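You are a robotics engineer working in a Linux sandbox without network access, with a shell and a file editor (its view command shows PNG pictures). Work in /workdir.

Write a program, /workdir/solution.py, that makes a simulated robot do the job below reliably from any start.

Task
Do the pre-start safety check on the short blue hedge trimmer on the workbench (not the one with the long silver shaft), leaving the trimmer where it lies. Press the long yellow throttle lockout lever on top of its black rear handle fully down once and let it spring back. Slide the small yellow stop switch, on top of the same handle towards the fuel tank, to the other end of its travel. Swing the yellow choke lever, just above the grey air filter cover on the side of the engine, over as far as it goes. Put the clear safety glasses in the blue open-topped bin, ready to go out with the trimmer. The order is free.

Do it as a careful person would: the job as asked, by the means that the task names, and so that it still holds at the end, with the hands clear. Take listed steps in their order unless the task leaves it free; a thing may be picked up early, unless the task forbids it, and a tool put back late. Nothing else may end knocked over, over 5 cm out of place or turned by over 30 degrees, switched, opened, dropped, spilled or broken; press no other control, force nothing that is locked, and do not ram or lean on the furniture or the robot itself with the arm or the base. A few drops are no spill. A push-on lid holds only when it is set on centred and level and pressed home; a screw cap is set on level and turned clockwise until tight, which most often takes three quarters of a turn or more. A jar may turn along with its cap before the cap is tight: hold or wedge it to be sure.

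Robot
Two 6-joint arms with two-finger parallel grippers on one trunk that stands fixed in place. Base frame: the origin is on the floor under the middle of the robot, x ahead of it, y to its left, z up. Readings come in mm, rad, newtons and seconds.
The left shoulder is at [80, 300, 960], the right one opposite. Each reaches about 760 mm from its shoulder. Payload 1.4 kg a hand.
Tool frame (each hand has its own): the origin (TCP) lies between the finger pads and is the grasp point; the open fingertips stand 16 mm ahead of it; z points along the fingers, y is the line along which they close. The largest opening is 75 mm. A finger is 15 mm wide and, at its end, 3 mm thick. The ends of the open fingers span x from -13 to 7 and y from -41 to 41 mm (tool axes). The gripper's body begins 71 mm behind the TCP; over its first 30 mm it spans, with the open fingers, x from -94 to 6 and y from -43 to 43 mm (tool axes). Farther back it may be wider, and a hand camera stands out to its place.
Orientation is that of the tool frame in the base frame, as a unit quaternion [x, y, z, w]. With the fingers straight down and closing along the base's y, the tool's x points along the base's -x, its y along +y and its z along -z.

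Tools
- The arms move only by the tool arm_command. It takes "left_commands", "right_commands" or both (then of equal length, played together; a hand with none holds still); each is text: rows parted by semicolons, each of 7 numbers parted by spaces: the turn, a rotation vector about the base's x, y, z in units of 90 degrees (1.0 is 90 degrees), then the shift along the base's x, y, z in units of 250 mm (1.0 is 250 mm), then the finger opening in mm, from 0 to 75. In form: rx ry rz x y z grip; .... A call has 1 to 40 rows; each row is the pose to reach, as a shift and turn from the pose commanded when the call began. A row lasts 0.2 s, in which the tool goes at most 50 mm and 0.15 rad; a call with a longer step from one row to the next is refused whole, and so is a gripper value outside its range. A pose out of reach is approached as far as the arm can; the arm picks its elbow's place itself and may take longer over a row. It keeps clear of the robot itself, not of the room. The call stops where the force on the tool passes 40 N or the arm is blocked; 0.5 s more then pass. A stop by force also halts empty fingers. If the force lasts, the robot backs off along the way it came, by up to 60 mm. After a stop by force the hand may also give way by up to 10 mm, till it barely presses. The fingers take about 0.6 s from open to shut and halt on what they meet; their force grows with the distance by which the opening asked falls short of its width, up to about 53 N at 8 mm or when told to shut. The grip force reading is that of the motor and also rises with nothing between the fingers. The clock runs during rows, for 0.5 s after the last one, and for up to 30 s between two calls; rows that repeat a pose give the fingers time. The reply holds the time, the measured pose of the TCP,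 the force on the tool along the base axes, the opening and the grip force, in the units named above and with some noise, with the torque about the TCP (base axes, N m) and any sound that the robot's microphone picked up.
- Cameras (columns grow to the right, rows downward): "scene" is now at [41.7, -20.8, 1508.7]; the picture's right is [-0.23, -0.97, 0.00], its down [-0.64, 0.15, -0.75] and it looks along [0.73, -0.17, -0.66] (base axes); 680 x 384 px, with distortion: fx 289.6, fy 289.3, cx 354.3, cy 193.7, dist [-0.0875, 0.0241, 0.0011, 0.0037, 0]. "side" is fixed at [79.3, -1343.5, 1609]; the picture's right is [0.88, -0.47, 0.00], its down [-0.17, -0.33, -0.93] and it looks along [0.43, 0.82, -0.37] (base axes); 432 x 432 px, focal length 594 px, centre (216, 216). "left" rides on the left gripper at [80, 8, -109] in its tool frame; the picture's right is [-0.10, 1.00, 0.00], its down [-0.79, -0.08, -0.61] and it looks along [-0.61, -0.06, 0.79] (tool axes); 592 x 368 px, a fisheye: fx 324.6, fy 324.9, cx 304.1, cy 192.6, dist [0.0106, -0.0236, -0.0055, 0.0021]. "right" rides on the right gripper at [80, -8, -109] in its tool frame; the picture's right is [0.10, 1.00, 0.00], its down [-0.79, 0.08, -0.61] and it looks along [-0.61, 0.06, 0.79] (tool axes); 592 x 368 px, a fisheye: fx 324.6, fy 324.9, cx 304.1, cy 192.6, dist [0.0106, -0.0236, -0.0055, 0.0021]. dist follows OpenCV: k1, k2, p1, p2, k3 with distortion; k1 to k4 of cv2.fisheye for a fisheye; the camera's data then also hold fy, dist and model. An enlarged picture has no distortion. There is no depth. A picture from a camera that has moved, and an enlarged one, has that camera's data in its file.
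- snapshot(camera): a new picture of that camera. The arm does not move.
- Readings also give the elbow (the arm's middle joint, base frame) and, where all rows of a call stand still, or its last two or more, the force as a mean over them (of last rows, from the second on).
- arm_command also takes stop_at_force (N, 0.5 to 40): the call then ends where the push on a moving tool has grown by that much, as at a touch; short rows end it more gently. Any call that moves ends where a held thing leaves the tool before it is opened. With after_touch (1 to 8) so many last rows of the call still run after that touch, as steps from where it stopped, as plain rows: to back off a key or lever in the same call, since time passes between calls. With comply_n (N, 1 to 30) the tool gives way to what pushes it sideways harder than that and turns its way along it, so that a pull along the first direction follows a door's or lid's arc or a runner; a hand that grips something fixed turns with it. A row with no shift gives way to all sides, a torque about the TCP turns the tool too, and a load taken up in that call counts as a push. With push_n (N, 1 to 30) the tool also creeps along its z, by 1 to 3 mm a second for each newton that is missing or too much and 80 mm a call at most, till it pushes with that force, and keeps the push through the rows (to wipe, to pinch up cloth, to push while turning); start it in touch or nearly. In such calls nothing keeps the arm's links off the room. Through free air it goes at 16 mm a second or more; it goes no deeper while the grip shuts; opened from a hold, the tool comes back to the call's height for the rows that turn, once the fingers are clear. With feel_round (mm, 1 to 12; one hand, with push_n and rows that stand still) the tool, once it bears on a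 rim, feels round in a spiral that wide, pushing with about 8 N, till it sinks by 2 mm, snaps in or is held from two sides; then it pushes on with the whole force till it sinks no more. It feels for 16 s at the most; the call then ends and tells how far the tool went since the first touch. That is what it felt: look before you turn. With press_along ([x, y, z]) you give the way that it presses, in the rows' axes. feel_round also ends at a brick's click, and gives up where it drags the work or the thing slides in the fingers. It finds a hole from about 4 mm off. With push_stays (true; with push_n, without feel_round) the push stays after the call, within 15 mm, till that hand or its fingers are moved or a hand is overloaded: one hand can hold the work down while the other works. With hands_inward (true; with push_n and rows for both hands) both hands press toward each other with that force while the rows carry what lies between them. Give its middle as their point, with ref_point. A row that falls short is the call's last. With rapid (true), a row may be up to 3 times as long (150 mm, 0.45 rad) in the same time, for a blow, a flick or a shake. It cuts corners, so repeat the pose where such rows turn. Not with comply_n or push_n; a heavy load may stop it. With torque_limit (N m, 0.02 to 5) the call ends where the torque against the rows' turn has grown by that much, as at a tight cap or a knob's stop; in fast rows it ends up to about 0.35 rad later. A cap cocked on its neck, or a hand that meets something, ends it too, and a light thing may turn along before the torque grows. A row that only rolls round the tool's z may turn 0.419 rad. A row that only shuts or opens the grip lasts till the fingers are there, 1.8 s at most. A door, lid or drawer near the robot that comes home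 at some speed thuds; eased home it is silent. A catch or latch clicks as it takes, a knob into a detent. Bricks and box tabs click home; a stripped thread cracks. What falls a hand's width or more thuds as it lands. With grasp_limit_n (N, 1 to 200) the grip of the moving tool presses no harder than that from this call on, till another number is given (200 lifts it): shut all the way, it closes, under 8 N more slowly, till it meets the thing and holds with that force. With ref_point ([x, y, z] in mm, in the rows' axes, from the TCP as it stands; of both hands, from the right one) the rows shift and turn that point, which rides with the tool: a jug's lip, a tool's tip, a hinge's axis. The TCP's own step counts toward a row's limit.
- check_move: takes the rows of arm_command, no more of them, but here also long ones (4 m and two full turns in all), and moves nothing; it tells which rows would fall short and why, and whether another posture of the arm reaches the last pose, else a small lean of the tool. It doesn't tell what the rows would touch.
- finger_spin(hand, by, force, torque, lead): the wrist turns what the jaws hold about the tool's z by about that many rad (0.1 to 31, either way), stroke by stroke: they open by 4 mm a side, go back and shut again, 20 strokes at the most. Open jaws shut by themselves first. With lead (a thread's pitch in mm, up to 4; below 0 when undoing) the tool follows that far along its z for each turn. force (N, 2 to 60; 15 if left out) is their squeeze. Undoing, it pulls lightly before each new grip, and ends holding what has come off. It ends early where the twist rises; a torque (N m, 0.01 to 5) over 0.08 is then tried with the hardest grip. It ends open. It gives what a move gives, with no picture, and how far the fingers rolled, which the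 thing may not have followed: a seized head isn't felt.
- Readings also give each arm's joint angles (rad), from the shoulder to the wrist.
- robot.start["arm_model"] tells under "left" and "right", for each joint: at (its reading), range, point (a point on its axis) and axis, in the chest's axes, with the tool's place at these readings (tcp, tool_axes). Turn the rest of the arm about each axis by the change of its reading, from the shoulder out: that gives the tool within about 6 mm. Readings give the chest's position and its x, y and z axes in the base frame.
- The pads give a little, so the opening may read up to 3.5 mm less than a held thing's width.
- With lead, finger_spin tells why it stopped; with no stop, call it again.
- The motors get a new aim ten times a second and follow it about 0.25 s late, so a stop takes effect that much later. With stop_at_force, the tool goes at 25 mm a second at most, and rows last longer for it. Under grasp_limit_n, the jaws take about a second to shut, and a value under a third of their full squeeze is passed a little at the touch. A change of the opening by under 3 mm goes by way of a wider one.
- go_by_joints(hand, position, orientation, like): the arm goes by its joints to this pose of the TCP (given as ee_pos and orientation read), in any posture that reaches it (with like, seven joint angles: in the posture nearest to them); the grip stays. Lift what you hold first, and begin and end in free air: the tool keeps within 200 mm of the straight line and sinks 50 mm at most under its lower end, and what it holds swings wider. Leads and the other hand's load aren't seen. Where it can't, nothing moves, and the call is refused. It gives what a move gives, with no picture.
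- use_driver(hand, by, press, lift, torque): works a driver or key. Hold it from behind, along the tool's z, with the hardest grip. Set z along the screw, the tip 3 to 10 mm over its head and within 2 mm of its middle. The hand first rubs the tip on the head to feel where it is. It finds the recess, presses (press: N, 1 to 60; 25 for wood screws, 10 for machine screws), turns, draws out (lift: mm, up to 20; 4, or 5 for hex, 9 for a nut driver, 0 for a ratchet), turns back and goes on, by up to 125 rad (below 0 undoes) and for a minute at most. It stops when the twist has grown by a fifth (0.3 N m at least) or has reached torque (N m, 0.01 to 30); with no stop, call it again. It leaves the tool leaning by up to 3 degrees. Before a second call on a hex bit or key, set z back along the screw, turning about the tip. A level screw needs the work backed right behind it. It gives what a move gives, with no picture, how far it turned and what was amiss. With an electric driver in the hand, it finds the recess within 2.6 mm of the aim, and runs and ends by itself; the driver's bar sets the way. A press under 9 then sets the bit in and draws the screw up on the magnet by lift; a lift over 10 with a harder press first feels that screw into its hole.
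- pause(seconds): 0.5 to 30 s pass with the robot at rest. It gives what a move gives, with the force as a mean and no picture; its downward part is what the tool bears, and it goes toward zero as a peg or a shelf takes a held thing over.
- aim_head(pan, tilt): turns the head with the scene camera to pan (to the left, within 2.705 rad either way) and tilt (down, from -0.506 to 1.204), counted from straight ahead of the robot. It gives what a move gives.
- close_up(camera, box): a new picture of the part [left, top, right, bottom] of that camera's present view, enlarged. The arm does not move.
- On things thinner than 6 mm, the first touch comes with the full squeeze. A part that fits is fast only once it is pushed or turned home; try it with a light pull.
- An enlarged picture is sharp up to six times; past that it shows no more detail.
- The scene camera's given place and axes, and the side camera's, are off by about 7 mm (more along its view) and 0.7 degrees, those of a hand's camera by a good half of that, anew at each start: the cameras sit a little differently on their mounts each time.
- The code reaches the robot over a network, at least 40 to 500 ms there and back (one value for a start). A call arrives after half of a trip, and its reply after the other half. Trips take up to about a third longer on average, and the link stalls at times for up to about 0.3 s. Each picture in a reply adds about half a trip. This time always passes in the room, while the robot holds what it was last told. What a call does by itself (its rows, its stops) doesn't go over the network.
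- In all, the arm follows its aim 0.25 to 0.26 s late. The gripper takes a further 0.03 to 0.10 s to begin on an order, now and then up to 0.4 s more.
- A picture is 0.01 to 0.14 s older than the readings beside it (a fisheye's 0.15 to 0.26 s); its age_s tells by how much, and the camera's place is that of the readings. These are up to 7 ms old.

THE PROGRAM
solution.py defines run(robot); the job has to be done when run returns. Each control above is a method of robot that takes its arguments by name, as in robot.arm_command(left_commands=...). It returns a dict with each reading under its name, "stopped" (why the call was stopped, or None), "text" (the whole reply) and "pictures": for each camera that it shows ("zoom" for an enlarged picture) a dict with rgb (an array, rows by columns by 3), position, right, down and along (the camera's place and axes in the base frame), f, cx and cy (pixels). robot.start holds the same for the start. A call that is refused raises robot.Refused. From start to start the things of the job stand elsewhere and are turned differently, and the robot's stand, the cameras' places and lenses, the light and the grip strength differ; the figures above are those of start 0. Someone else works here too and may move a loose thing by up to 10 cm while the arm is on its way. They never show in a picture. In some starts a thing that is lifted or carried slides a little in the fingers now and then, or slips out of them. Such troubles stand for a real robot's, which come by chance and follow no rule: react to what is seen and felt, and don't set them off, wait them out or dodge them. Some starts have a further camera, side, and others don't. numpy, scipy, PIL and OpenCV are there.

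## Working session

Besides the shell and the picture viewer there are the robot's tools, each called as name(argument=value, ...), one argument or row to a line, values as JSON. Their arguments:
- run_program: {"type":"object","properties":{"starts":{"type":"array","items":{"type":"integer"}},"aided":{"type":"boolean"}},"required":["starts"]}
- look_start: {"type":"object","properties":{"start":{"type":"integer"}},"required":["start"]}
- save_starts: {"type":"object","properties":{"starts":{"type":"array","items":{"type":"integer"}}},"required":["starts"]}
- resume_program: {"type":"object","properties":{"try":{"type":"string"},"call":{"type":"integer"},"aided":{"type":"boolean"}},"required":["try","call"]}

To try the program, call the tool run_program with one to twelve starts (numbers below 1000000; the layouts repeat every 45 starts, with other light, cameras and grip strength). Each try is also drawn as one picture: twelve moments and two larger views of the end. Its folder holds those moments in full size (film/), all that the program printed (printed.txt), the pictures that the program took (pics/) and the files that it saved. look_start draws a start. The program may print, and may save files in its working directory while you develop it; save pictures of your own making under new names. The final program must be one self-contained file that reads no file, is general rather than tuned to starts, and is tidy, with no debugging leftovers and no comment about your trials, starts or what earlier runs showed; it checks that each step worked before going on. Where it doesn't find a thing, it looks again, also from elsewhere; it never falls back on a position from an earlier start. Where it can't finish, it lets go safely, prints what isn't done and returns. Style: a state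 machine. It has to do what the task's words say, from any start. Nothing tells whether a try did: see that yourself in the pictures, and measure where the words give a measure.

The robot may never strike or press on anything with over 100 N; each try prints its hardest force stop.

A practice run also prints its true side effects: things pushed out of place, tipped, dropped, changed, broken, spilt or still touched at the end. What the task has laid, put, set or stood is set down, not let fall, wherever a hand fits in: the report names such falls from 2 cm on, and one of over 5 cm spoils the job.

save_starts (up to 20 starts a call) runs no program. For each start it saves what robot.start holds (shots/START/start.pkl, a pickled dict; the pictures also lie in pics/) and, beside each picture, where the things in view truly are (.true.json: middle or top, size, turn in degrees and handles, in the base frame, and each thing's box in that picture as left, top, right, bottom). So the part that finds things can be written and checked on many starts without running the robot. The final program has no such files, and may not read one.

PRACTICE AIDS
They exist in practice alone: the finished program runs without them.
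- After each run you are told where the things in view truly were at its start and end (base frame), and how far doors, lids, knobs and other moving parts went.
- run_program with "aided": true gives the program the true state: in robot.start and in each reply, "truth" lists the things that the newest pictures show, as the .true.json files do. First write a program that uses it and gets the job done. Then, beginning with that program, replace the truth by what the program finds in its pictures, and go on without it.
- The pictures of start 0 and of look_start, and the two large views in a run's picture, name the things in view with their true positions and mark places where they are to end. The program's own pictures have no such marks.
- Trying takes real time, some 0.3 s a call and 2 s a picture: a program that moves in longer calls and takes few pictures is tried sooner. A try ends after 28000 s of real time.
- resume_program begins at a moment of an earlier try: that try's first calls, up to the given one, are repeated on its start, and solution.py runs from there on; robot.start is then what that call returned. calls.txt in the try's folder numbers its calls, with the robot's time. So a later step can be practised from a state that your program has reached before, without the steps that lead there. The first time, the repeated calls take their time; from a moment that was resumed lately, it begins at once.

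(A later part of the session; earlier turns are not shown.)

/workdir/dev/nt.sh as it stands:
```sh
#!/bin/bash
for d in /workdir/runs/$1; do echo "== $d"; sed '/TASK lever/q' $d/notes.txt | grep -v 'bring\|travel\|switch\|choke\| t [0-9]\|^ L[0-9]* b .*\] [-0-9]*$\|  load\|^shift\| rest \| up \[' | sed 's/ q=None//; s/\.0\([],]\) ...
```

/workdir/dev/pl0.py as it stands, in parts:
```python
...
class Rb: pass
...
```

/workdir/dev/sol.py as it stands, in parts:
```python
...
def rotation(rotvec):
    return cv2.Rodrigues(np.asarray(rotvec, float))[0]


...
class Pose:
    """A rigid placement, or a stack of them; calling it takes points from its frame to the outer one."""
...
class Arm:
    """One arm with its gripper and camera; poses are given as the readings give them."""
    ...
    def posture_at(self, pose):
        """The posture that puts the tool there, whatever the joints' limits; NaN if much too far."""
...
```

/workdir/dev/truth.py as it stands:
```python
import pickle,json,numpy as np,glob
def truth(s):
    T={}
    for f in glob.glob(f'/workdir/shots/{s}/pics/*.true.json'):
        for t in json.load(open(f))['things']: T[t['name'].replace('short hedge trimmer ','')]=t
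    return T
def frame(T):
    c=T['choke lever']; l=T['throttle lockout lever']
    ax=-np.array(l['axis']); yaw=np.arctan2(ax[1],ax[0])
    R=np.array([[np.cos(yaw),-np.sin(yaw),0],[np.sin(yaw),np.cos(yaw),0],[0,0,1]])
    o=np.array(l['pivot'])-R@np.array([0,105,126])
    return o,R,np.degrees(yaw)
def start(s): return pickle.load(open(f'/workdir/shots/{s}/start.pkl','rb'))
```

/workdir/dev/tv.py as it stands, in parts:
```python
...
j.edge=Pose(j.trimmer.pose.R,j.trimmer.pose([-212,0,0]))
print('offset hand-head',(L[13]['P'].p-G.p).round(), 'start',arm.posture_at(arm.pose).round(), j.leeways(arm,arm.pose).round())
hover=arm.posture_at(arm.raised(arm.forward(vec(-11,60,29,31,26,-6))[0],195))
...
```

```bash
cd /workdir/dev; cat src/35_find.py; cat src/15_fit.py | head -140
```

```text
# ---------------------------------------------------------------- finding and following things
#
# `search` finds a thing anew in a picture and has its camera check it closely; `track` follows it in
# a picture from a hand. Both tell whether they recognised it.

def grounded(view, pose, points):
    """The pose moved along the line of sight till the lowest of its points is on the bench."""
    ray = pose(points.mean(0)) - view.eye
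    return pose.shifted(ray * (BENCH_Z - pose(points)[:, 2].min()) / ray[2])


class Trimmer:
    name, boxes = "trimmer", TRIMMER_BOXES

    def __init__(self):
        self.pose = None
        self.states = {"switch": 0.0, "choke": 0.0}

    @staticmethod
    def guess(view):
        places = grid_of(span(1000, 12), span(1000, 12), [BENCH_Z])
        places = places[(norm(places[:, :2]) < 1000) & (places[:, 0] > 200) & view.shows(view.project(places))]
        return search_bench(view, trimmer_marks(view, 2), Pose(np.eye(3), np.zeros(3)), places, span(60, 10), 12)[0]

    def search(self, view, camera):
        before, self.pose = self.pose, self.guess(view)
        close = camera.zoom(self.pose([0, 0, 100]), 600)
        if not self.track(close, vec(0, 0, 100), 16, unsure=("switch", "choke")):
            self.pose = before
            return False
        self.states.update({name: self.state_of(close, name) for name in ("switch", "choke")})
        self.pose = grounded(close, self.pose, np.zeros((1, 3)))
        return True

    def track(self, view, target, reach=0, unsure=()):
        cues = trimmer_cues({name: state for name, state in self.states.items() if name not in unsure})
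        pivot = self.pose(target)
        fits = [refine(view, self.pose, cues, reaches, pivot, slack)
                for reaches, slack in (((3, 2, 2), (2, 0.7)), ((7, 4, 2, 2), (4, 1.5)))]
        if reach:
            marks = trimmer_marks(view, 3 * view.pixels_per_mm(pivot))
            for depth in span(reach, 15):
                shifts = grid_of(span(reach, 4), span(reach, 4), [depth]) @ view.axes
                guess = best_match(view, marks, self.pose, shifts)[0]
                fits.append(refine(view, guess, cues, (8, 5, 3, 2), pivot, (15, 4 if reach > 20 else 1.5)))
        pose, agreeing = max(fits, key=lambda fit: fit[1][:, 6].sum())
        found = agreeing[:, 6].sum() > max(20, 0.55 * cues(view, pose, 4)[:, 6].sum())
        log(self, view, pose, f"{agreeing[:, 6].sum():.0f}/{cues(view, pose, 4)[:, 6].sum():.0f}", found, target=target, reach=reach, unsure=unsure)  #DEV
        if found:
            self.pose = pose
        return found

    def hides(self, eye, points):
        """The share of the points that lie behind or inside the trimmer, seen from there."""
        return behind_boxes(self.pose.local(eye), self.pose.local(points), TRIMMER_BOXES).mean()

    def state_of(self, view, name):
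        """The share of its travel at which the control covers the yellow in the picture best."""
        covered = functools.partial(self.covered, view, yellowness(view.rgb) - 0.2, name)
        note(f"   {name} {max(np.linspace(0, 1.2, 49), key=covered):.2f}", " ".join(f"{covered(s):.0f}" for s in np.linspace(0, 1.2, 7)))  #DEV
        return max(np.linspace(0, 1, 41), key=covered)

    def lever_is_up(self, view):
        note("  lever area", round(self.covered(view, yellowness(view.rgb), "lever", 0)))  #DEV
        return self.covered(view, yellowness(view.rgb), "lever", 0) > 65

    def covered(self, view, image, name, state):
        """The sum of the image over the part's silhouette, in square mm."""
        corners = self.pose(part_corners(name, state))
        mask = view.silhouette(corners, PARTS[name][1]) * (1 - view.blind)
        return (mask * image).sum() / view.pixels_per_mm(corners[0]) ** 2


class Bin:
    name, boxes = "bin", BIN_BOXES

    def __init__(self):
        self.pose = None

    @staticmethod
    def fit(view, pose, reach, yaws):
        """Tries the bin round the pose and fits the likeliest placements. Returns the best one, how
        well it covers the blue and the share of its outline that is seen."""
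        rate = bin_overlap(view, pose(BIN_MIDDLE), 190 + reach)
        guesses = [pose.turned(turn("z", yaw), pose.p).shifted(shift) for yaw in yaws
                   for shift in grid_of(span(reach, 20), span(reach, 20), [0])]
        fits = []
        for guess in [pose, *sorted(guesses, key=rate)[-5:]]:
            for reaches, slack in (((25, 14, 7), (15, 3)), ((10, 5, 3), (8, 1.5))):
                guess, agreeing = refine(view, guess, bin_cues, reaches, guess(BIN_MIDDLE), slack)
            fits.append((guess, rate(guess), share_seen(view, guess, bin_outline(view, guess)[0], agreeing)))
        return max(fits, key=lambda fit: fit[1] + 0.2 * fit[2] - 0.1 * np.tanh(norm(fit[0].p - pose.p) / 50))

    def search(self, view, camera):
        """Takes a close look at each large blue patch within reach."""
        _, _, stats, middles = cv2.connectedComponentsWithStats((blueness(view.rgb) > 0.5).astype(np.uint8))
        for area, middle in sorted(zip(stats[1:, cv2.CC_STAT_AREA], middles[1:]), key=lambda patch: -patch[0]):
            place = view.on_level(middle, BENCH_Z + BIN_MIDDLE[2])[0]
            if area > 9000 * view.pixels_per_mm(place) ** 2 and norm(place[:2]) < 1200:
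                close = camera.zoom(place, 560)
                pose, overlap, share = self.fit(close, Pose(np.eye(3), place - BIN_MIDDLE), 60, range(0, 360, 12))
                log(self, close, pose, f"{overlap:.2f}/{share:.2f}", overlap > 0.7 and share > 0.55)  #DEV
                if overlap > 0.7 and share > 0.55:
                    self.pose = grounded(close, pose, np.zeros((1, 3)))
                    return True
        return False

    @staticmethod
    def steadied(view, pose, before):
        """A fit to a few edges can drift: the pose nearest to the earlier one that matches the same edges."""
        cues = bin_cues(view, pose, 3)
        cues = cues[np.abs(misfit(view, pose, cues)) < 1.5]
        near, agreeing = refine(view, before, lambda *_: cues, (40, 15, 6), before(BIN_MIDDLE), (8, 1.5))
        return near if len(agreeing) > 0.8 * len(cues) else pose

    def track(self, view, reach):
        pose, overlap, share = self.fit(view, self.pose, reach, span(reach / 4, 12))
        if reach <= 20:
            pose = self.steadied(view, pose, self.pose)
        found = overlap > 0.7 and share > (0.6 if reach > 20 else 0.45)
        log(self, view, pose, f"{overlap:.2f}/{share:.2f}", found, reach=reach)  #DEV
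        if found:
            self.pose = pose
        return found

    def holds(self, point):
        return box_distance(self.pose.local(point), BIN_BLOCK) < 0

    def floor_seen(self, *eyes):
        """How much of the space just over the floor can be seen from these places."""
        return 1 - behind_boxes(self.pose.local(eyes)[:, None], BIN_INSIDE, BIN_WALLS).all(0).mean()

    def shows_glasses(self, view):
        """Whether thin white lines show against the blue of the floor."""
        pixels, scale = grid_of(*map(np.arange, view.size)), view.pixels_per_mm(self.pose.p)
        eye, rays = self.pose.local(view.eye), view.rays(pixels) @ self.pose.R
        ends = eye + rays * (eye[2] - 30) / np.maximum(-rays[:, 2:], 1e-3)
        inside = (np.abs(ends[:, :2]) < [66, 108]).all(1) & view.shows(pixels)
        inside[inside] = ~behind_boxes(eye, ends[inside], BIN_WALLS + [-3, 3, -3, 3, 0, 3])
        white = (ridges(view, scale)[0] > 3) & (blueness(view.rgb) < 0.3)
        note("  pale", round(white.T.ravel()[inside].sum() / scale ** 2), round(self.floor_seen(view.eye), 2))  #DEV
        return white.T.ravel()[inside].sum() > 60 * scale ** 2


class Glasses:
    name, boxes = "glasses", vec([-73, 73, -21, 34, 0, 44])

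    def __init__(self, trimmer):
        self.trimmer = trimmer
        self.forget()

    def forget(self):
        self.pose, self.likeness = None, 0.52

    @staticmethod
    def fit(view, guesses, shifts, yaws, slack):
        """Searches round each guess and fits the likeliest; returns the best pose and the share that agrees."""
        scale = np.median([view.pixels_per_mm(guess(GLASSES_MIDDLE)) for guess in guesses])
        images = ridges(view, scale)
        soft, sharp, fits = glasses_marks(images, 4 * scale), glasses_marks(images, 1.5 * scale), []
        matches = [best_match(view, soft, guess, shifts, yaws) for guess in guesses]
        for pose, _ in sorted(matches, key=lambda match: -match[1])[:8]:
            nudges = grid_of(span(7, 1.4), span(7, 1.4), [0]) @ view.facing(pose.p)
            pose = best_match(view, sharp, pose, nudges, span(6, 2))[0]
            fits.append(fit_glasses(view, images, pose, pose(GLASSES_MIDDLE), slack))
        return max(fits, key=lambda fit: fit[1])

    def search(self, view, camera):
        places = grid_of(span(1100, 90), span(1100, 90), [BENCH_Z])
        places = places[(view.pixels_per_mm(places) > 0.6) & view.shows(view.project(places + GLASSES_MIDDLE), -30)]
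        for rest in RESTS if len(places) else ():
            pose, share = self.fit(view, [resting(rest, place) for place in places],
                                   grid_of(span(45, 6), span(45, 6), [0]), range(0, 360, 8), (8, 2))
            log(self, view, pose, f"{share:.2f} rest {rest}", share > 0.45)  #DEV
            if share > 0.45 and self.confirm(camera, pose(GLASSES_MIDDLE)):
                return True
        return False

    def confirm(self, camera, place):
        """Takes a close look at the place, for the glasses lying in any way, and keeps the best match so far."""
        view = camera.zoom(place, 300)
        pose, share = self.fit(view, [resting(rest, place).turned(turn("z", yaw), place) for rest in RESTS
                                      for yaw in range(0, 360, 30)],
                               grid_of(span(36, 4), span(36, 4), [0]), span(12, 6), (8, 3))
        log(self, view, pose, f"{share:.2f} up {pose.R[2].round(2)} hid {self.trimmer.hides(view.eye, pose(GLASSES)):.1f}", share > 0.63)  #DEV
        if self.trimmer.hides(view.eye, pose(GLASSES)) > 0.6:
            return False
        if share > self.likeness:
            self.pose, self.likeness = grounded(view, pose, GLASSES), share
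        return share > 0.63

    def track(self, view, target, reach=0):
        """Fits them where they are expected, searches within the reach, and tries starts all round if that is poor."""
        images, axes = ridges(view, view.pixels_per_mm(self.pose.p)), view.facing(self.pose(GLASSES_MIDDLE))
        fits = [fit_glasses(view, images, self.pose, self.pose(target), (4, 2))]
        if reach:
            fits.append(self.fit(view, [self.pose.shifted(depth * axes[2]) for depth in span(reach, 10)],
                                 grid_of(span(reach, 3), span(reach, 3), [0]) @ axes, span(8, 4), (10, 4)))
        if max(share for _, share in fits) < 0.75:
            fits += [fit_glasses(view, images, self.pose.shifted(shift), self.pose(target), (4, 1.5))
                     for shift in grid_of(span(14, 7), span(14, 7), [0]) @ axes]
        pose, share = max(fits, key=lambda fit: fit[1])
        log(self, view, pose, f"{share:.2f}", share > 0.55, target=target, reach=reach)  #DEV
        if share > 0.55:
            self.pose = pose
        return share > 0.55

    def track_held(self, view, tool):
        """Follows the glasses in the fingers; the farther they seem to have slid or swung, the plainer it must be."""
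        def trust(fit):
            return fit[1] - np.interp(norm(fit[0](GLASSES) - self.pose(GLASSES)).max(), [8, 25], [0, 0.25])

        swung = [self.pose.turned(rotation(np.radians(angle) * tool.R[:, 1]), tool.p) for angle in span(70, 7)]
        slid = grid_of(span(18, 3), span(3, 3), span(18, 3)) @ tool.R.T
        near = fit_glasses(view, ridges(view, view.pixels_per_mm(self.pose.p)), self.pose, tool.p, (4, 2))
        best = max(near, self.fit(view, swung, slid, (0,), (8, 6)), key=trust)
        log(self, view, best[0], f"held {best[1]:.2f}/{trust(best):.2f}", trust(best) > 0.52)  #DEV
        if trust(best) > 0.52:
            self.pose = best[0]


# ---------------------------------------------------------------- fitting models to pictures
#
# A "mark" is (image, points): the image is high where those points of a thing should show.
# A "cue" is a row [x, y, z, nu, nv, place, weight]: this point of the thing was seen at that
# place along the picture's direction (nu, nv).

def grid_of(*axes):
    return np.stack(np.meshgrid(*axes, indexing="ij"), -1).reshape(-1, len(axes))


def span(reach, step):
    return np.arange(-(reach // step), reach // step + 0.5) * step


def best_match(view, marks, pose, shifts, yaws=(0,)):
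    """Tries the pose with every shift and yaw; returns the best one and its score (up to 1)."""
    best, top = pose, -np.inf
    for yaw in yaws:
        turned = Pose(turn("z", yaw) @ pose.R, pose.p)
        scores = 0
        for image, points in marks:
            pixels = view.project(turned(points) + shifts[:, None])
            scores += np.where(view.shows(pixels), sample(image, pixels), 0.2).mean(1) / len(marks)
        if scores.max() > top:
            best, top = turned.shifted(shifts[scores.argmax()]), scores.max()
    return best, top


def search_bench(view, marks, pose, shifts, yaws, step):
    """As best_match, then closing in on the best placement from a grid `step` mm wide."""
    pose, score = best_match(view, marks, pose, shifts, yaws)
    for size in (step / 2, step / 5):
        shifts = grid_of(span(3 * size, size), span(3 * size, size), [0])
        pose, score = best_match(view, marks, pose, shifts, span(3, 1) * size / step * 5)
    return pose, score


def outline(view, pose, corners, spacing=2.5):
    """Points on the silhouette of a convex part, with their outward directions in the picture."""
    pixels = view.project(pose(corners))
    hull = cv2.convexHull(pixels.astype(np.float32), returnPoints=False).ravel()
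    starts, ends = corners[hull], corners[np.roll(hull, -1)]
    lengths = norm(pixels[np.roll(hull, -1)] - pixels[hull]) / view.pixels_per_mm(pose(starts))
    along = np.arange(spacing / 2, lengths.sum(), spacing)
    side = np.searchsorted(np.cumsum(lengths), along)
    share = 1 - (np.cumsum(lengths)[side] - along) / lengths[side]
    points = starts[side] + (ends - starts)[side] * share[:, None]
    return points, across(view, pose, points, unit(ends - starts)[side])


def across(view, pose, points, tangents):
    step = unit(view.project(pose(points + tangents)) - view.project(pose(points)))
    return step[:, ::-1] * [1, -1]


def line_cues(view, pose, points, normals, respond, reach, swell=0.0, weight=0.5):
    """Looks along each normal for the peak of `respond`, which rates profiles of the picture."""
    if not len(points):
        return np.zeros((0, 7))
    scale = view.pixels_per_mm(pose(points))
    centres = view.project(pose(points)) + normals * (swell * scale)[:, None]
    pitch = max(0.5, np.median(scale) / 4)
    steps = span(reach * np.median(scale) + 7 * pitch, pitch)
    pixels = centres[:, None] + steps[:, None] * normals[:, None]
    rating = respond(pixels) * view.shows(pixels)
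    rating = (rating * np.exp(-0.4 * (steps / steps[-1]) ** 2))[:, 5:-5]
    peak = rating[:, 1:-1].argmax(1)
    before, at, after = (rating[np.arange(len(peak)), peak + i] for i in range(3))
    found = (at > 1) & (at >= np.maximum(before, after))
    offset = steps[6 + peak] + pitch * 0.5 * (before - after) / np.minimum(before - 2 * at + after, -1e-6)
    place = (view.project(pose(points)) * normals).sum(1) + offset
    return np.c_[points, normals, place, np.full(len(place), weight)][found]


def edge_rating(strength, presence):
    """Rates the steps on a profile where a colour ends."""
    def respond(pixels):
        level, there = sample(strength, pixels), sample(presence, pixels)
        drop = np.roll(level, 2, 1) - np.roll(level, -2, 1)
        return drop * (np.roll(there, 5, 1) - np.roll(there, -5, 1) > 0.4)
    return respond


def disc_cues(view, pose, discs, reach):
    """Finds bright or dark discs [x, y, z, radius, sign] that face along the thing's -x."""
    shade, cues = np.log(view.rgb[..., 1] + 10), []
    for *centre, radius, sign in discs:
        if not view.shows(view.project(pose(centre)), 8) or unit(centre - pose.local(view.eye))[0] < 0.55:
            continue
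        inner, outer = span(1.7 * radius, 1 / 3), span(1.7 * radius + reach + 0.7, 1 / 3)
        patch = grid_of([0], outer, outer).reshape(len(outer), len(outer), 3)
        patch = sample(shade, np.clip(view.project(pose(centre + patch)), 0, view.size - 1))
        disc = sign * np.clip(2 * (radius - np.hypot(inner, inner[:, None])), -1, 1)
        scores = cv2.matchTemplate(patch, disc.astype(np.float32), cv2.TM_CCOEFF_NORMED)
        peak = peak_of(scores)
        if peak is not None and scores.max() > 0.68:
            dz, dy = (peak - (len(scores) - 1) / 2) / 3
            u, v = view.project(pose(centre + vec(0, dy, dz)))
            cues += [[*centre, 1, 0, u, 2.5], [*centre, 0, 1, v, 2.5]]
    return np.reshape(cues, (-1, 7))


def share_seen(view, pose, points, agreeing, least=30):
    return len(agreeing) / max(least, view.shows(view.project(pose(points))).sum())


def misfit(view, pose, cues):
    """How far each cue lies from the model, in mm."""
    points = pose(cues[:, :3])
    return ((view.project(points) * cues[:, 3:5]).sum(1) - cues[:, 5]) / view.pixels_per_mm(points)


def refine(view, pose, find_cues, reaches, pivot, slack):
    """Fits the pose to the picture, letting it go by about `slack` (mm, degrees) about the pivot.

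    Returns the pose and the cues that agree with it."""
    spread = np.repeat([slack[0], np.radians(slack[1])], 3)

    def moved(change):
        return pose.turned(rotation(change[3:] * spread[3:]), pivot).shifted(change[:3] * spread[:3])

    change = np.zeros(6)
    for reach in reaches:
        cues = find_cues(view, moved(change), reach)
        if len(cues) < 6:
            return pose, cues[:0]
        for width in reach * vec(1, 0.5, 0.3, 0.25, 0.25):
            errors = misfit(view, moved(change), cues)
            slope = np.stack([misfit(view, moved(change + 0.01 * e), cues) - errors for e in np.eye(6)], 1) * 100
            weights = (cues[:, 6] / max(0.5, reach / 4)) ** 2 / (1 + (errors / width) ** 2) ** 2
            change -= np.linalg.solve(slope.T * weights @ slope + np.eye(6), slope.T * weights @ errors + change)
    return moved(change), cues[np.abs(misfit(view, moved(change), cues)) < reaches[-1] / 2]
```

```bash
cd /workdir/dev; diff -r src_043 src | grep -v '#DEV' | head -220; cat pl1.py; cat pld.py; cat pl0.py | head -50
```

```text
diff -r src_043/30_arm.py src/30_arm.py
158a159,160
diff -r src_043/35_find.py src/35_find.py
54a55,58
>     def hides(self, eye, points):
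>         """The share of the points that lie behind or inside the trimmer, seen from there."""
>         return behind_boxes(self.pose.local(eye), self.pose.local(points), TRIMMER_BOXES).mean()
> 
105a110,117
>     @staticmethod
>     def steadied(view, pose, before):
>         """A fit to a few edges can drift: the pose nearest to the earlier one that matches the same edges."""
>         cues = bin_cues(view, pose, 3)
>         cues = cues[np.abs(misfit(view, pose, cues)) < 1.5]
>         near, agreeing = refine(view, before, lambda *_: cues, (40, 15, 6), before(BIN_MIDDLE), (8, 1.5))
>         return near if len(agreeing) > 0.8 * len(cues) else pose
> 
107a120,121
>         if reach <= 20:
>             pose = self.steadied(view, pose, self.pose)
117,119c131,133
<     def floor_seen(self, eye):
<         """How much of the space just over the floor can be seen from there."""
<         return 1 - behind_boxes(self.pose.local(eye), BIN_INSIDE, BIN_WALLS).mean()
---
>     def floor_seen(self, *eyes):
>         """How much of the space just over the floor can be seen from these places."""
>         return 1 - behind_boxes(self.pose.local(eyes)[:, None], BIN_INSIDE, BIN_WALLS).all(0).mean()
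136c150,151
<     def __init__(self):
---
>     def __init__(self, trimmer):
>         self.trimmer = trimmer
172c187,189
---
>         if self.trimmer.hides(view.eye, pose(GLASSES)) > 0.6:
>             return False
diff -r src_043/38_plan.py src/38_plan.py
141,142c141,142
<         """Rates hands at these poses in the bin: the glasses should touch the floor, keep clear of the
<         walls and lie as flat as can be."""
---
>         """Rates hands at these poses in the bin: the glasses should keep clear of the walls and lie as flat as can be.
>         The more they stand on end, the longer before that pose they must touch the floor, so that they do not fall."""
145c145,147
<         propped = hands(load(GLASSES_MIDDLE))[..., 2] - GLASSES_MIDDLE[2] - BIN_FLOOR
---
>         propped = np.maximum(hands(load(GLASSES_MIDDLE))[..., 2] - GLASSES_MIDDLE[2] - BIN_FLOOR - low, 0)
>         late = low + np.interp(propped, [8, 30], [-2, 12])
>         fall = np.maximum(propped + np.maximum(low, 0) - 10, 0) * ramp(low, -12, 3)
147,148c149,150
<         return (np.maximum(propped, 0) + shortfall(elevation(hands.R @ load.R @ turn("x", self.rest)[2]), 25, 40)
<                 + shortfall(low, 0, 2) + shortfall(-low, -12, -2) + shortfall(inside, 5, 12))
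---
>         return (0.6 * propped + 3 * fall + shortfall(late, -2, 0) + np.maximum(late, 0) + shortfall(inside, 5, 12)
>                 + 0.5 * shortfall(elevation(hands.R @ load.R @ turn("x", self.rest)[2]), 5, 40))
diff -r src_043/50_job.py src/50_job.py
17c17,18
<         self.things = self.trimmer, self.bin, self.glasses = Trimmer(), Bin(), Glasses()
---
>         self.trimmer, self.bin = Trimmer(), Bin()
>         self.glasses = Glasses(self.trimmer)
130,136c131,146
<         self.take_up(self.arms_near(self.bin)[0])
<         view = self.view_bin(lambda pose: -self.bin.floor_seen(pose(HAND_CAMERA)), 75)
<         self.done["glasses"] = self.bin.shows_glasses(view)
<         if not self.done["glasses"]:
<             raise Trouble("the glasses are not seen in the bin")
<         return self.next_task
---
>         """Looks into the bin, and again from elsewhere for the parts of its floor that were hidden."""
>         arm, eyes = self.take_up(self.arms_near(self.bin)[0]), []
> 
>         def cost(pose):
>             eye, framed = pose(HAND_CAMERA), arm.can_see(pose.local(self.bin.pose(BIN_EDGES[:, :3])))
>             repeats = sum(norm(eye - earlier) < 100 for earlier in eyes)
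>             return repeats - self.bin.floor_seen(eye, *eyes) - framed.mean() / (1 + 2 * len(eyes))
> 
>         for _ in range(3):
>             view = self.view_bin(cost, 75, squints=(0, -25, 25))
>             self.done["glasses"] = self.bin.shows_glasses(view)
>             if self.done["glasses"]:
>                 return self.next_task
>             eyes.append(view.eye)
>         raise Trouble("the glasses are not seen in the bin")
241,243c251,254
<     def viewpoints(self, point, rises, distances, turns=(0,), rolls=(0,)):
<         """Poses in free air and easy reach from which the hand's camera shows the point beyond the fingertips."""
<         arm, (rise, distance, aside, roll) = self.arm, grid_of(rises, distances, turns, rolls).T
---
>     def viewpoints(self, point, rises, distances, turns=(0,), rolls=(0,), squints=(0,)):
>         """Poses in free air and easy reach from which the hand's camera shows the point beyond the fingertips,
>         or with a squint to one side of them."""
>         arm, (rise, distance, aside, roll, squint) = self.arm, grid_of(rises, distances, turns, rolls, squints).T
245c256
<         axes = sight @ turn("y", 20)
---
>         axes = sight @ turn("x", squint) @ turn("y", 20)
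247c258,259
<         return poses[(arm.ease(poses) > 8) & (arm.posture_at(poses)[:, 2] > 42) & (self.leeways(arm, poses).min(0) > 45)]
---
>         poses = poses[(arm.ease(poses) > 8) & (arm.posture_at(poses)[:, 2] > 42)]
>         return poses[self.leeways(arm, poses).min(0) > 45]
252c264
<         return [BENCH] + [(thing.pose, thing.boxes) for thing in self.things
---
>         return [BENCH] + [(thing.pose, thing.boxes) for thing in (self.trimmer, self.bin, self.glasses)
342a355
343a357
345d358
380c393
<     def view_bin(self, cost, grip=None):
---
>     def view_bin(self, cost, grip=None, squints=(0,)):
383c396
<         poses = self.viewpoints(middle, range(20, 90, 8), (280, 320, 360, 410), span(45, 15), span(90, 30))
---
>         poses = self.viewpoints(middle, range(20, 90, 8), (280, 320, 360, 410), span(45, 15), span(90, 30), squints)
397c410
<         pose = grounded(view, pose, np.zeros((1, 3)))
---
>         pose = grounded(view, self.bin.steadied(view, pose, before), np.zeros((1, 3)))
diff -r src_043/90_dev.py src/90_dev.py
11c11
---
from pl0 import tr,Rb,tp,time,sys
from sol import *
import os
rest=int(os.environ.get('REST',0))
for a in sys.argv[1:] or map(str,range(45)):
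    s,*g=map(int,a.split(','))
    t0=time.time(); T=tr.truth(s); r=Rb(); r.start=tr.start(s); o,R,yaw=tr.frame(T); P=Pose(R,o); G=tp(T['safety glasses']); B=tp(T['parts bin'])
    if g: G=Pose(turn('z',g[2]),[*g[:2],920])
    G=resting(rest,G.p).turned(G.R,G.p); arms=[Arm(r,'right'),Arm(r,'left')]; room=[BENCH,(P,TRIMMER_BOXES),(B,BIN_BOXES)]
    print(a,end=' ')
    try: Transfer(arms,room,G,B,free_spots(bench_edge(View(r.start['pictures']['scene']),P),room,G),[])
    except Trouble as e: print(e)
    if sys.argv[1:]: print(round(time.time()-t0,1))
import re,sys
def rd(f):
    out={};cur=None
    for l in open(f):
        m=re.match(r'([\d,-]+) edge',l)
        if m: cur=m[1]; out[cur]=[0,'']; st=None; S=False
        if l.startswith('staged'): st=l
        if l.startswith('stage '): S=True
        if l.startswith('plan'):
            t=st if S else l
            v=dict(re.findall(r'(x|dip|fall|low|clear|tilt)=(-?\d+)',t))
            out[cur]=[int(v['fall']),('S' if S else '')+l.split()[2]+' x{x} d{dip} f{fall} lo{low} c{clear} t{tilt}'.format(**v)]
        if 'no way' in l: out[cur]=[99,'none']
    return out
R=[rd(f) for f in sys.argv[2:]]
for k in R[-1]:
    if max(r[k][0] for r in R if k in r)>int(sys.argv[1]): print(k,' > '.join(r[k][1] for r in R if k in r))
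from sol import *
import truth as tr, time, sys
class Rb: pass
def tp(t): return Pose(turn('z',t['yaw']),[*t['centre'][:2],920])
def clearance(obst,centres,radii):
    return np.min([(box_distance(P.local(centres),B)-radii).min(-1) for P,B in obst],0)
def lens_grasps(xs=(0,30,45,54)):
    out=[]
    for x in sorted({*xs,*[-x for x in xs]}):
        k=np.argmin(np.abs(BROW[:,0]-x)); p,t=BROW[k,:3],BROW[k,3:]
        for flip in (0,180):
            for dip in (45,60,75,90,105,120,135):
                R=tool_axes(bearing(t)+flip,dip); out.append((Pose(R,vec(p[0],p[1],34)),(round(p[0]),flip,dip)))
    return out
rng=np.random.default_rng(0)
def hand_poses(arm,B,obst,N=60000):
    az=bearing(B.p-arm.base)-B.yaw
    tips=rng.uniform([-62,-110,15],[62,105,130],(N,3)); 
    R=turn('z',az)@turn('y',rng.uniform(95,195,N))@turn('x',rng.uniform(-55,55,N))@turn('z',rng.uniform(-112,112,N))
    H=at_tip(R,tips); H=H[arm.ease(B@H)>6][:12000]
    c=clearance(obst,*arm.spheres(B@H,20)); return H[c>6],c[c>6]
if __name__=='__main__':
  for s in map(int,sys.argv[1:]) if sys.argv[1:] else range(45):
    t0=time.time(); T=tr.truth(s); r=Rb(); r.start=tr.start(s); o,R,yaw=tr.frame(T); P=Pose(R,o); G=tp(T['safety glasses']); B=tp(T['parts bin'])
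    obst=[(P,TRIMMER_BOXES),(P,vec([-245,700,-1200,900,-40,0])),(B,BIN_BOXES)]; arm=Arm(r,'right')
    H,c=hand_poses(arm,B,obst); best=[]
    for g,tag in lens_grasps():
      for lean in (0,20,-20):
        gl=g.turned(rotation(np.radians(lean)*np.cross(UP,g.R[:,1])),g.p); pose=G@gl
        if arm.ease(pose)<6 or arm.ease(pose.backed(70))<0 or clearance(obst,*arm.spheres(pose,22))<8: continue
        pts=H(g.local(np.vstack([GLASSES,GLASSES_MIDDLE]))); ok=(np.abs(pts[...,0]).max(1)<66)&(np.abs(pts[...,1]).max(1)<107)&(pts[...,2].min(1)>-2)
        if ok.any(): i=np.flatnonzero(ok)[pts[ok,-1,2].argmin()]; best.append((round(pts[i,-1,2]-BIN_FLOOR-25),round(pts[i,:,2].min()-3),tag,lean,arm.posture_at(B@H[i]).round().astype(int).tolist()))
        break
    best.sort(); print(s,len(c),len(best),best[:1],[b[0] for b in best if b[3]==0][:1],round(time.time()-t0,1))
```

```bash
cd /workdir/dev; cat > cq.py <<'E'
from sol import *
import sys,glob
from pl0 import tr,Rb
r=Rb(); r.start=tr.start(24)
np.set_printoptions(linewidth=200,suppress=True,precision=1)
rows=[]
for d in sorted(glob.glob('/workdir/runs/'+sys.argv[1]+'/cmd.txt')):
    arms={s:Arm(r,s) for s in ('left','right')}
    for i,l in enumerate(open(d)):
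        w=l.split(); a=arms[w[0]]; v=np.array(w[1:-1],float); a.base=v[18:21]
        c=Pose(rotation(v[3:6]),v[:3]); m=Pose(rotation(v[9:12]),v[6:9])
        qc,qm=a.posture_at(c),a.posture_at(m)
        rows.append((d[-12:-8],i,w[0][0],qm,qc-qm,v[12:18],c.p-m.p,w[-1]))
if __name__=='__main__':
    for x in rows:
        if x[3][2]<float(sys.argv[2]): print(x[0],x[1],x[2],x[3].round(),x[4],'lead',x[5][:4],x[6].round(),x[7][0])
E
python3 cq.py '054_*' 40 | head -90
```

```text
t301 34 r [ -9.  47.  26.  28. -11.  -3.] [ 0.1  1.5 -2.7  0.8 -0.6  0.3] lead [ 0.1  0.8 -0.3 -0.3] [3. 3. 0.] F
t301 35 r [ -9.  47.  22.  30. -11.  -3.] [ 0.1 -1.9  3.4 -2.4 -0.4  0.3] lead [ 0.1 -0.8  0.3 -0.3] [-1.  2.  4.] F
t301 36 r [ -9.  49.  31.  25. -11.  -2.] [ 0.   1.1 -0.9  0.2 -0.   0. ] lead [ 0.   0.9 -0.3  0.3] [ 3. -0. -7.] F
t301 37 r [ -9.  55.  25.  28. -11.  -3.] [ 0.1  0.6 -0.3 -0.1 -0.3 -0.1] lead [ 0.1  0.9 -0.3  0.3] [ 2.  2. -4.] F
t301 38 r [ -9.  57.  28.  26. -11.  -2.] [-0.   1.4 -1.5  0.7 -0.1 -0. ] lead [ 0.   0.9 -0.3  0.3] [ 2. -0. -7.] F
t301 39 r [ -9.  59.  26.  28. -11.  -3.] [ 0.   0.6 -0.7  0.2  0.3 -0.2] lead [-0.   0.9 -0.3  0.3] [ 1. -1. -3.] F
t301 40 r [ -9.  59.  31.  24. -12.  -2.] [ 0.1 -0.5  0.8 -0.4 -0.2  0.3] lead [ 0.1 -0.2  0.3 -0.3] [-0.  3.  1.] F
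t301 41 r [ -9.  59.  31.  24. -12.  -2.] [ 0.3 -0.6  0.8 -0.3 -0.4  0.4] lead [ 0.1 -0.2  0.3 -0.3] [-1.  5.  1.] F
t301 42 r [ -9.  54.  34.  22. -12.  -2.] [-0.1 -1.   0.1 -0.4 -0.3 -0.1] lead [-0.1 -0.9  0.3 -0.3] [-1. -1. 12.] F
t301 43 r [ -9.  54.  34.  22. -12.  -2.] [-0.1 -0.9  0.2  0.  -0.2 -0. ] lead [-0.1 -0.9  0.3 -0.3] [-2. -0.  9.] F
t301 44 r [ -9.  46.  24.  29. -11.  -2.] [ 0.1 -0.7  1.3 -0.6 -0.2  0.1] lead [ 0.1 -0.6 -0.3  0.3] [-1.  2. -0.] F
t301 59 l [-20.  54.  36.  10.  -5.  15.] [ 0.3  0.7 -0.1  0.1  0.3  0.3] lead [ 0.1  0.9 -0.3  0.3] [ 2.  2. -7.] F
t301 60 l [-20.  54.  37.  10.  -5.  15.] [ 0.2  0.7 -0.7  0.8  0.3  0.3] lead [ 0.1  0.9 -0.3  0.3] [ 1.  2. -5.] F
t301 61 l [-20.  54.  36.  11.  -4.  15.] [ 0.2  0.4 -0.  -0.6 -0.   0.2] lead [ 0.1  0.9 -0.3 -0.3] [ 3.  2. -2.] F
t306 7 r [ 27.  47.  35.  75.  -3. 111.] [ 0.   1.8 -2.8  1.8 -0.3 -0. ] lead [ 0.1  0.8 -0.3  0.3] [ 0.  1. -3.] F
t306 8 r [ 27.  53.  30.  71.  -3. 110.] [-0.2  1.6 -2.5  1.2 -0.3 -0.1] lead [-0.1  0.9 -0.3 -0.3] [ 2.  0. -2.] F
t306 9 r [ 27.  61.  21.  73.  -2. 110.] [ 0.1  4.1 -6.8  4.4  0.5 -0.1] lead [ 0.1  0.9 -0.3 -0.3] [-1. -0. -9.] F
t306 10 r [ 27.  62.  23.  74.  -2. 110.] [0. 0. 0. 0. 0. 0.] lead [ 0.1  0.9 -0.3  0.3] [0. 0. 0.] T
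t306 11 r [ 27.  45.  34.  74.  -3. 111.] [ 0.1  0.3  1.5  0.6 -0.4  0. ] lead [ 0.1 -0.8  0.3  0.3] [ -5.  -0. -12.] F
t306 34 r [ 4. 47. 33. 17. 34. 27.] [ 0.3 -0.4  2.9 -2.5  1.9  0.4] lead [-0.1  0.8 -0.3 -0.3] [ 1. -1. -9.] F
t306 35 r [ 4. 48. 29. 18. 35. 27.] [ 0.5 -1.   4.7 -2.8  2.2  0.6] lead [ 0.1  0.8 -0.3  0.3] [  1.   1. -15.] F
t306 36 r [ 4. 52. 31. 17. 35. 27.] [ 0.3 -0.7  3.3 -1.9  1.8  0.4] lead [-0.   0.9 -0.3  0.3] [ -1.  -1. -10.] F
t306 37 r [ 5. 54. 32. 19. 40. 31.] [ 0.5  0.4  1.9 -1.5  1.8  0.8] lead [ 0.1  0.9 -0.3  0.3] [  1.   2. -13.] F
t306 38 r [ 4. 59. 30. 22. 33. 24.] [ 0.2 -0.1  3.6 -2.5  1.9  0.5] lead [-0.1  0.9 -0.3  0.3] [ -0.  -3. -17.] F
t306 39 r [ 3. 57. 36. 16. 31. 22.] [ 0.1 -1.8  3.  -3.7  1.6  0.1] lead [-0.1 -0.9  0.3 -0.3] [-1. -3. 11.] F
t306 40 r [ 4. 63. 30. 17. 31. 22.] [ 0.4  1.9  4.1 -0.7  1.8  0.9] lead [ 0.1  0.9 -0.3  0.3] [ -5.   1. -51.] F
t306 41 r [ 4. 62. 30. 16. 31. 22.] [ 0.5  2.   4.3 -0.5  1.4  0.9] lead [ 0.1  0.9 -0.3  0.3] [ -5.   2. -55.] F
t306 45 r [ -4.  27.  38.  51.  10. 105.] [-2.5  0.4 -1.1  2.5 -7.1 -2.8] lead [-0.1 -0.6 -0.3  0.3] [-6. -2. -6.] F
t314 28 r [11. 54. 36. 44. 11. 22.] [-0.3  2.  -2.4  1.4  0.4 -0.2] lead [-0.1  0.9 -0.3  0.3] [ 2. -4. -8.] F
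t314 29 r [11. 57. 33. 46. 11. 22.] [-0.2  1.4 -2.   1.1  0.3 -0.5] lead [-0.1  0.9 -0.3  0.3] [ 1. -4. -4.] F
t314 30 r [11. 58. 31. 47. 11. 22.] [-0.2  0.1  0.1 -0.3 -0.2 -0.4] lead [-0.1  0.9 -0.3 -0.3] [ 1. -2. -2.] F
t314 31 r [11. 58. 30. 48. 12. 23.] [-0.   1.  -3.1  1.8  0.1  0.1] lead [ 0.1  0.9 -0.3  0.3] [ 1. -0.  5.] F
t314 45 r [ -9.  41.  30.  36. -37.  -9.] [ 0.2  1.7 -2.5  0.1  0.3  0.2] lead [ 0.1  0.8 -0.3 -0.3] [5. 1. 0.] F
t314 46 r [ -9.  43.  27.  36. -35.  -9.] [ 0.3  0.9 -1.1 -0.3  0.3  0. ] lead [ 0.1  0.8 -0.3 -0.3] [ 4.  2. -1.] F
t314 47 r [ -9.  46.  29.  36. -35.  -8.] [ 0.1  1.3 -1.7  0.6  0.  -0.1] lead [ 0.1  0.8 -0.3  0.3] [ 3.  1. -3.] F
t314 48 r [ -9.  52.  27.  37. -36.  -9.] [-0.1  0.1 -0.6 -0.3 -0.3 -0.1] lead [-0.1  0.9 -0.3  0.3] [ 1. -0.  4.] F
t314 49 r [ -7.  56.  27.  35. -29. -16.] [ 0.2  0.1  0.5 -0.4 -0.1 -0.1] lead [ 0.1  0.9 -0.3  0.3] [ 1.  3. -3.] F
t314 50 r [ -7.  55.  31.  33. -29. -15.] [ 0.3  0.9 -2.8  1.3 -0.4 -0.1] lead [ 0.1  0.8  0.3 -0.2] [1. 4. 6.] F
t314 51 r [ -7.  60.  28.  34. -28. -15.] [ 0.2  2.4 -4.   2.2  0.3 -0.5] lead [ 0.1  0.9 -0.3  0.3] [ 2.  1. -6.] F
t314 52 r [ -7.  60.  27.  34. -28. -15.] [ 0.2  2.  -3.2  2.1  0.2 -0.5] lead [ 0.1  0.9 -0.3  0.3] [ 1.  1. -5.] F
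t314 53 r [ -7.  56.  25.  35. -28. -15.] [ 0.2 -0.3 -0.3 -0.3  0.1  0.1] lead [ 0.1 -0.9 -0.3 -0.3] [0. 2. 6.] F
t314 54 r [ -7.  55.  27.  33. -28. -15.] [ 0.2  1.3 -2.5  1.5  0.2 -0. ] lead [ 0.1 -0.9 -0.3 -0.3] [ 1.  1. -1.] F
t314 55 r [ -9.  44.  26.  37. -35.  -9.] [ 0.  -0.2  0.3 -0.3  0.2 -0.1] lead [-0.1 -0.8 -0.3  0.3] [ 0. -0.  0.] F
```

```bash
cd /workdir/dev; ./nt.sh '054_start306' 90; grep -n 'bring' /workdir/runs/054_start306/notes.txt | head -12 | cut -c1-220
```

```text
== /workdir/runs/054_start306
TASK glasses 1|edge -212.0 0.29|direct 57 891|plan 0 57 24 x=-12 dip=78 lean=20 q=[27 51 43 63 -4 110] -> fall=27 low=-12 tilt=79 roll=-3 clear=7 q=[10 61 31 34 48 26]| L4 g 0.89 j=20/3 tip=[-10 17 72]| L5 g 0.80 j=5/2 tip=[-6 -9 50]| !! stopped in row 1 (right hand): the force on the tool passed its limit at 40 N (the readings are from after the stop); the commanded pose is now th|TROUBLE the right arm was stopped: stopped in row 1 (right hand): the force on the tool passed its limit at 40 N (the readings are from after the stop|TASK glasses 2|edge -212.0 0.3|direct 89 891|staged 58 x=-26 dip=73 lean=0 -> fall=16 low=-12 tilt=50 roll=0 clear=9 q=[7 61 35 24 37 19]|stage right [ 553. -320. 946.] 97 [-11. 38. 63. 60. -31. -90.]|plan 0 58 15 x=-30 dip=61 lean=20 q=[28 47 50 54 -21 -66] -> fall=42 low=27 tilt=30 roll=-3 clear=6 q=[9 59 30 38 32 19]| L10 g 0.80 j=21/5 tip=[-38 21 66]| L11 g 0.77 j=4/0 tip=[-36 -11 44]| L12 g 0.77 j=3/1 tip=[-29 -21 17]|gap 4.2| L13 g held 0.82/0.82 j=6/2 tip=[-25 -13 13]|release [ 2.7 1.1 -2. ] 4.0 [-9.7 1.9 -4.5]|[]|gap 0.0|TASK glasses 3|edge -208.0 0.29|direct 32 2255|plan 0 32 13 x=-26 dip=73 lean=20 q=[-1 40 59 65 19 96] -> fall=15 low=-12 tilt=47 roll=2 clear=15 q=[5 60 34 26 29 17]| L18 g 0.88 j=21/5 tip=[11 11 75]| L19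 g 0.85 j=4/2 tip=[-16 -15 50]| L20 g 0.65 j=3/1 tip=[-28 -24 17]|gap 10.0| L21 g held 0.75/0.53 j=7/10 tip=[-30 -16 12]| L22 b 0.75/0.86 j=25/5 tip=[ 40 -212 122]| L23 g held 0.67/0.61 j=7/3 tip=[-35 -11 9]|re 25 f14| L24 g held 0.72/0.71 j=6/2 tip=[-30 -14 12]| L26 b 0.28/0.33 LOST j=8/0 tip=[-14 -30 234]| L27 g held 0.76/0.76 j=3/2 tip=[-29 -16 13]| L29 b 0.78/0.90 j=8/1 tip=[-26 -24 178]|re 24 f14| L30 g held 0.75/0.75 j=1/0 tip=[-29 -17 13]| L32 b 0.90/0.91 j=6/0 tip=[-25 -24 147]|re 22 f14| L34 b 0.85/0.74 j=10/1 tip=[-34 -35 94]|re 22 f14|release [ -6. -1.9 -17.5] 4.6 [-2.4 -1.8 3.9]|[]| !! None ['right hand out of reach approached as far as the arm can: row 1 (row 1: the arm is stretched; short by 0.0 mm and 0.087 rad)']|gap 0.0| L35 b 0.91/0.84 j=37/4 tip=[ 60 -127 298]| pale 1107 1.0|[]|TASK lever 1|
17:   bring 0 [  5. -29. -19.] [ 0.  1. -0.] want [-0.3  5.3 -4.2 -4.3 -0.1 -0.3] got [-0.3  6.1 -5.7 -3.6  0.  -0.6] lead [-0.3  0.  -0.  -0.6 -0.  -0.4] [-9. -4. -4.]
19:   bring 0 [  2. -14. -27.] [-1.  1. -5.] want [  0.3  10.9 -15.8   6.    1.7  -0.4] got [ 0.2  7.2 -8.9  1.5  1.4 -0.3] lead [0.3 0.1 0.  0.  0.5 0. ] [-16.  -9.  -1.]
37:   bring 0 [  2. -29. -19.] [-0. -4.  0.] want [ 0.7  2.4  1.7 -8.6  3.   1.4] got [ 0.8  1.9  2.4 -8.3  3.2  2. ] lead [0.  0.  0.6 0.  0.5 0.4] [-7. -4. -2.]
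38:   bring 1 [-0. -4.  0.] [-0. -1.  2.] want [ 0.  -0.   0.  -0.8  0.2  0. ] got [-0.   0.1  0.4 -1.   0.  -0.1] lead [-0. -0.  0.  0.  0.  0.] [-3. -2. -1.]
40:   bring 0 [  6. -10. -26.] [ 1.  1. -3.] want [ 0.5  2.9  0.9 -3.9  0.3  0.2] got [ 0.4  2.8  0.5 -3.6  0.3  0.1] lead [0. 0. 0. 0. 0. 0.] [-5. -2.  0.]
41:   bring 1 [ 1.  1. -3.] [-0. -3.  1.] want [ 0.   0.   0.   0.4 -0.1  0. ] got [ 0.   0.   0.5  0.3 -0.2 -0.1] lead [ 0.  -0.   0.   0.6 -0.4  0. ] [-9. -4. -3.]
63:   bring 0 [-30. -24. -27.] [-1. -1.  0.] want [ -1.8   1.6   4.9 -10.7   3.   -1.7] got [-1.9  2.7  2.7 -8.9  2.6 -1.8] lead [-0.3  0.   0.6  0.   0.  -0.4] [-4.  0.  0.]
65:   bring 0 [-12.  -6. -32.] [-0.  1. -0.] want [-1.   1.4  4.9 -6.8  0.6 -2.3] got [-0.9  1.2  5.3 -7.3  0.9 -2.1] lead [0. 0. 0. 0. 0. 0.] [0. 0. 1.]
111:   bring 0 [55. -0.  4.] [ 1. -0.  1.] want [ -0.7  10.2 -18.6   9.4  -2.5   0.3] got [ -0.6   9.9 -18.2   9.5  -2.5   0.2] lead [ 0.   0.1 -0.6  0.6 -0.5  0. ] [-3.  2. -0.]
113:   bring 1 [ 1. -3.  5.] [-0. -1.  1.] want [-0.  -0.   0.  -1.2  1.   0. ] got [-0.1  0.1 -0.1 -1.2  0.4  0. ] lead [ 0.  -0.   0.  -0.6  0.5  0. ] [-4.  0.  1.]
115:   bring 0 [29. -1.  1.] [ 1. -0. -1.] want [ -0.4   6.2 -11.4   5.6  -1.3  -0.2] got [ -0.2   5.9 -10.9   5.2  -0.8  -0.2] lead [ 0.   0.  -0.   0.6 -0.5 -0.4] [-10.   1.   0.]
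117:   bring 1 [ 2. -1.  0.] [ 0.  0. -0.] want [-0.1  0.2 -1.4  2.  -0.  -0.1] got [-0.1  0.1 -1.2  2.   0.  -0.1] lead [ 0. -0.  0.  0.  0.  0.] [-13.   1.  -0.]
```

```bash
cd /workdir/dev; sed -i 's/j.leeways(arm,arm.pose).round()/j.leeways(arm,Pose(arm.pose.R[None],arm.pose.p[None])).round().T/' tv.py; python3 tv.py; ./nt.sh '054_start294' 40; grep travel /workdir/runs/054_start294/notes.txt | head
```

```text
offset hand-head [22. -3.  8.] start [ 23.  31.  67.  61.   7. 105.] [[ 28. -24. 190.]]
[ -4.  25.  60.  52.  16. -22.]
  travel right 32 [ 60. -24.  49.]
[-24. -10.  11.  20.  36.  65.  98.  99.  99.  97.  94.  92.  91.  89.
  87.  88.  91.  98. 106. 118. 134. 152. 174. 199. 226. 214. 205. 193.
 185. 181. 171. 154.]
[[ 23.  27.  67.  61.   7. 105.]
 [ 23.  23.  67.  61.   7. 105.]
 [ 23.  19.  67.  61.   7. 105.]
 [ 23.  15.  67.  61.   7. 105.]
 [ 23.  11.  67.  61.   7. 105.]
 [ 23.   7.  67.  61.   7. 105.]
 [ 23.   3.  67.  61.   7. 105.]
 [ 22.   3.  67.  61.   8.  98.]
 [ 20.   3.  66.  60.   8.  91.]
 [ 19.   2.  66.  60.   9.  84.]]
[[-123. -184.   97.]
 [-128. -186.  134.]
 [-135. -188.  170.]
 [-145. -192.  205.]
 [-157. -196.  240.]
 [-171. -202.  273.]
 [-187. -208.  306.]
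 [-187. -217.  307.]
 [-188. -227.  308.]
 [-188. -238.  309.]]
[ 31.  40.  48.  56.  67.  89. 118. 118. 118. 119. 120. 124. 130. 137.
 147. 158. 171. 186. 201. 218. 236. 254. 273. 290. 303. 278. 254. 230.
 208. 187. 171. 154.]
== /workdir/runs/054_start294
TASK glasses 1|edge -212.0 0.3|direct 58 1190|plan 0 58 14 x=46 dip=90 lean=20 q=[14 20 89 53 -4 77] -> fall=23 low=-11 tilt=65 roll=-18 clear=2 q=[-7 61 27 30 25 -7]| L4 g 0.89 j=21/3 tip=[ 50 -50 83]| L5 g 0.19 LOST j=14/2 tip=[ 37 -30 44]|TROUBLE the glasses could not be recognised from the hand|TASK glasses 2|edge -212.0 0.3|direct 53 1353|plan 0 53 18 x=46 dip=90 lean=20 q=[23 33 71 57 4 105] -> fall=22 low=-12 tilt=64 roll=-18 clear=2 q=[-11 60 29 31 26 -6]| L10 g 0.92 j=22/3 tip=[ 50 -51 84]| L11 g 0.76 j=4/1 tip=[ 44 -13 48]| L12 g 0.78 j=1/0 tip=[ 43 -15 48]| L13 g 0.78 j=4/1 tip=[38 -7 22]|gap 4.2| L14 g held 0.84/0.61 j=4/12 tip=[ 36 -11 19]| !! stopped in row 5 (right hand): the held thing left the tool; the commanded pose is now the measured one []|TROUBLE the right arm was stopped: stopped in row 5 (right hand): the held thing left the tool; the commanded pose is now the measured one|TASK glasses 3| L76 b 0.95/1.00 j=19/4 tip=[-88 -3 267]| pale 0 0.8|[]| L77 b 0.93/0.87 j=12/3 tip=[-188 -5 170]| pale 0 0.0|[]| L78 b 0.91/0.84 j=26/5 tip=[-183 178 184]| pale 0 0.0|[]|TROUBLE the glasses are not seen in the bin|TASK glasses 4| L141 b 0.95/1.00 j=21/4 tip=[-86 2 265]| pale 0 0.8|[]| L142 b 0.93/0.87 j=14/3 tip=[-191 -4 175]| pale 0 0.0|[]| L143 b 0.93/0.78 j=14/3 tip=[-186 171 184]| pale 0 0.0|[]|
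  travel left 11 [211. 310.]
  travel right 11 [211. 275.]
  travel right 17 [220. 282. 352. 300.]
  travel right 21 [ 74.  66.  45. 175.]
  travel right 17 [ 91.  98.  57. 170.]
  travel right 23 [ 78.  34.  41. 203.]
  travel right 32 [ 60. -24.  49.]
  travel right 22 [200.  48. 129. 209.]
  travel right 14 [161. 152. 258.]
  travel right 7 [157. 141. 206.]
```

```bash
cd /workdir/runs; ls -d 0[2-5]*/ | wc -l; grep -l 'left the tool\|slipped out' */notes.txt | while read f; do d=$(dirname $f); echo "$d: $(grep -h 'TROUBLE.*\(left the tool\|slipped out\)' $f | cut -c1-90 | tr '\n' '|') $(tail -1 $d/printed.txt | cut -c1-60)"; done; ls 054_start294; cat 054_start294/calls.txt | sed -n 40,62p | cut -c1-150
```

```text
143
031_start64: TROUBLE the right arm was stopped: stopped in row 4 (right hand): the held thing left the | The whole job is done.
040_start34: TROUBLE the glasses slipped out of the fingers| Not done: glasses.
040_start37: TROUBLE the glasses slipped out of the fingers| The whole job is done.
040_start42: TROUBLE the glasses slipped out of the fingers| Not done: glasses.
040_start48: TROUBLE the glasses slipped out of the fingers| The whole job is done.
040_start50: TROUBLE the glasses slipped out of the fingers| Not done: glasses.
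040_start53: TROUBLE the glasses slipped out of the fingers| The whole job is done.
048_start301: TROUBLE the glasses slipped out of the fingers| The whole job is done.
054_start294: TROUBLE the right arm was stopped: stopped in row 5 (right hand): the held thing left the | Not done: putting the safety glasses in the bin.
054_start301: TROUBLE the left arm was stopped: stopped in row 1 (left hand): the held thing left the to| The whole job is done.
calls.txt
cmd.txt
film
film.png
log0.pkl
log1.pkl
log10.pkl
log2.pkl
log3.pkl
log4.pkl
log5.pkl
log6.pkl
log7.pkl
log8.pkl
log9.pkl
notes.txt
pics
printed.txt
solution.py
40 67.7 s snapshot
41 70.6 s arm_command
42 72.6 s arm_command
43 72.7 s snapshot
44 74.8 s arm_command
45 76.6 s arm_command
46 81.7 s arm_command
47 82.9 s aim_head
48 83.0 s snapshot
49 83.5 s close_up
50 84.1 s close_up
51 86.3 s close_up
52 91.6 s close_up
53 94.0 s close_up
54 99.3 s close_up
55 101.7 s close_up
56 109.1 s close_up
57 115.0 s close_up
58 117.8 s close_up
59 118.5 s close_up
60 122.7 s close_up
61 127.5 s close_up
62 135.2 s close_up
```

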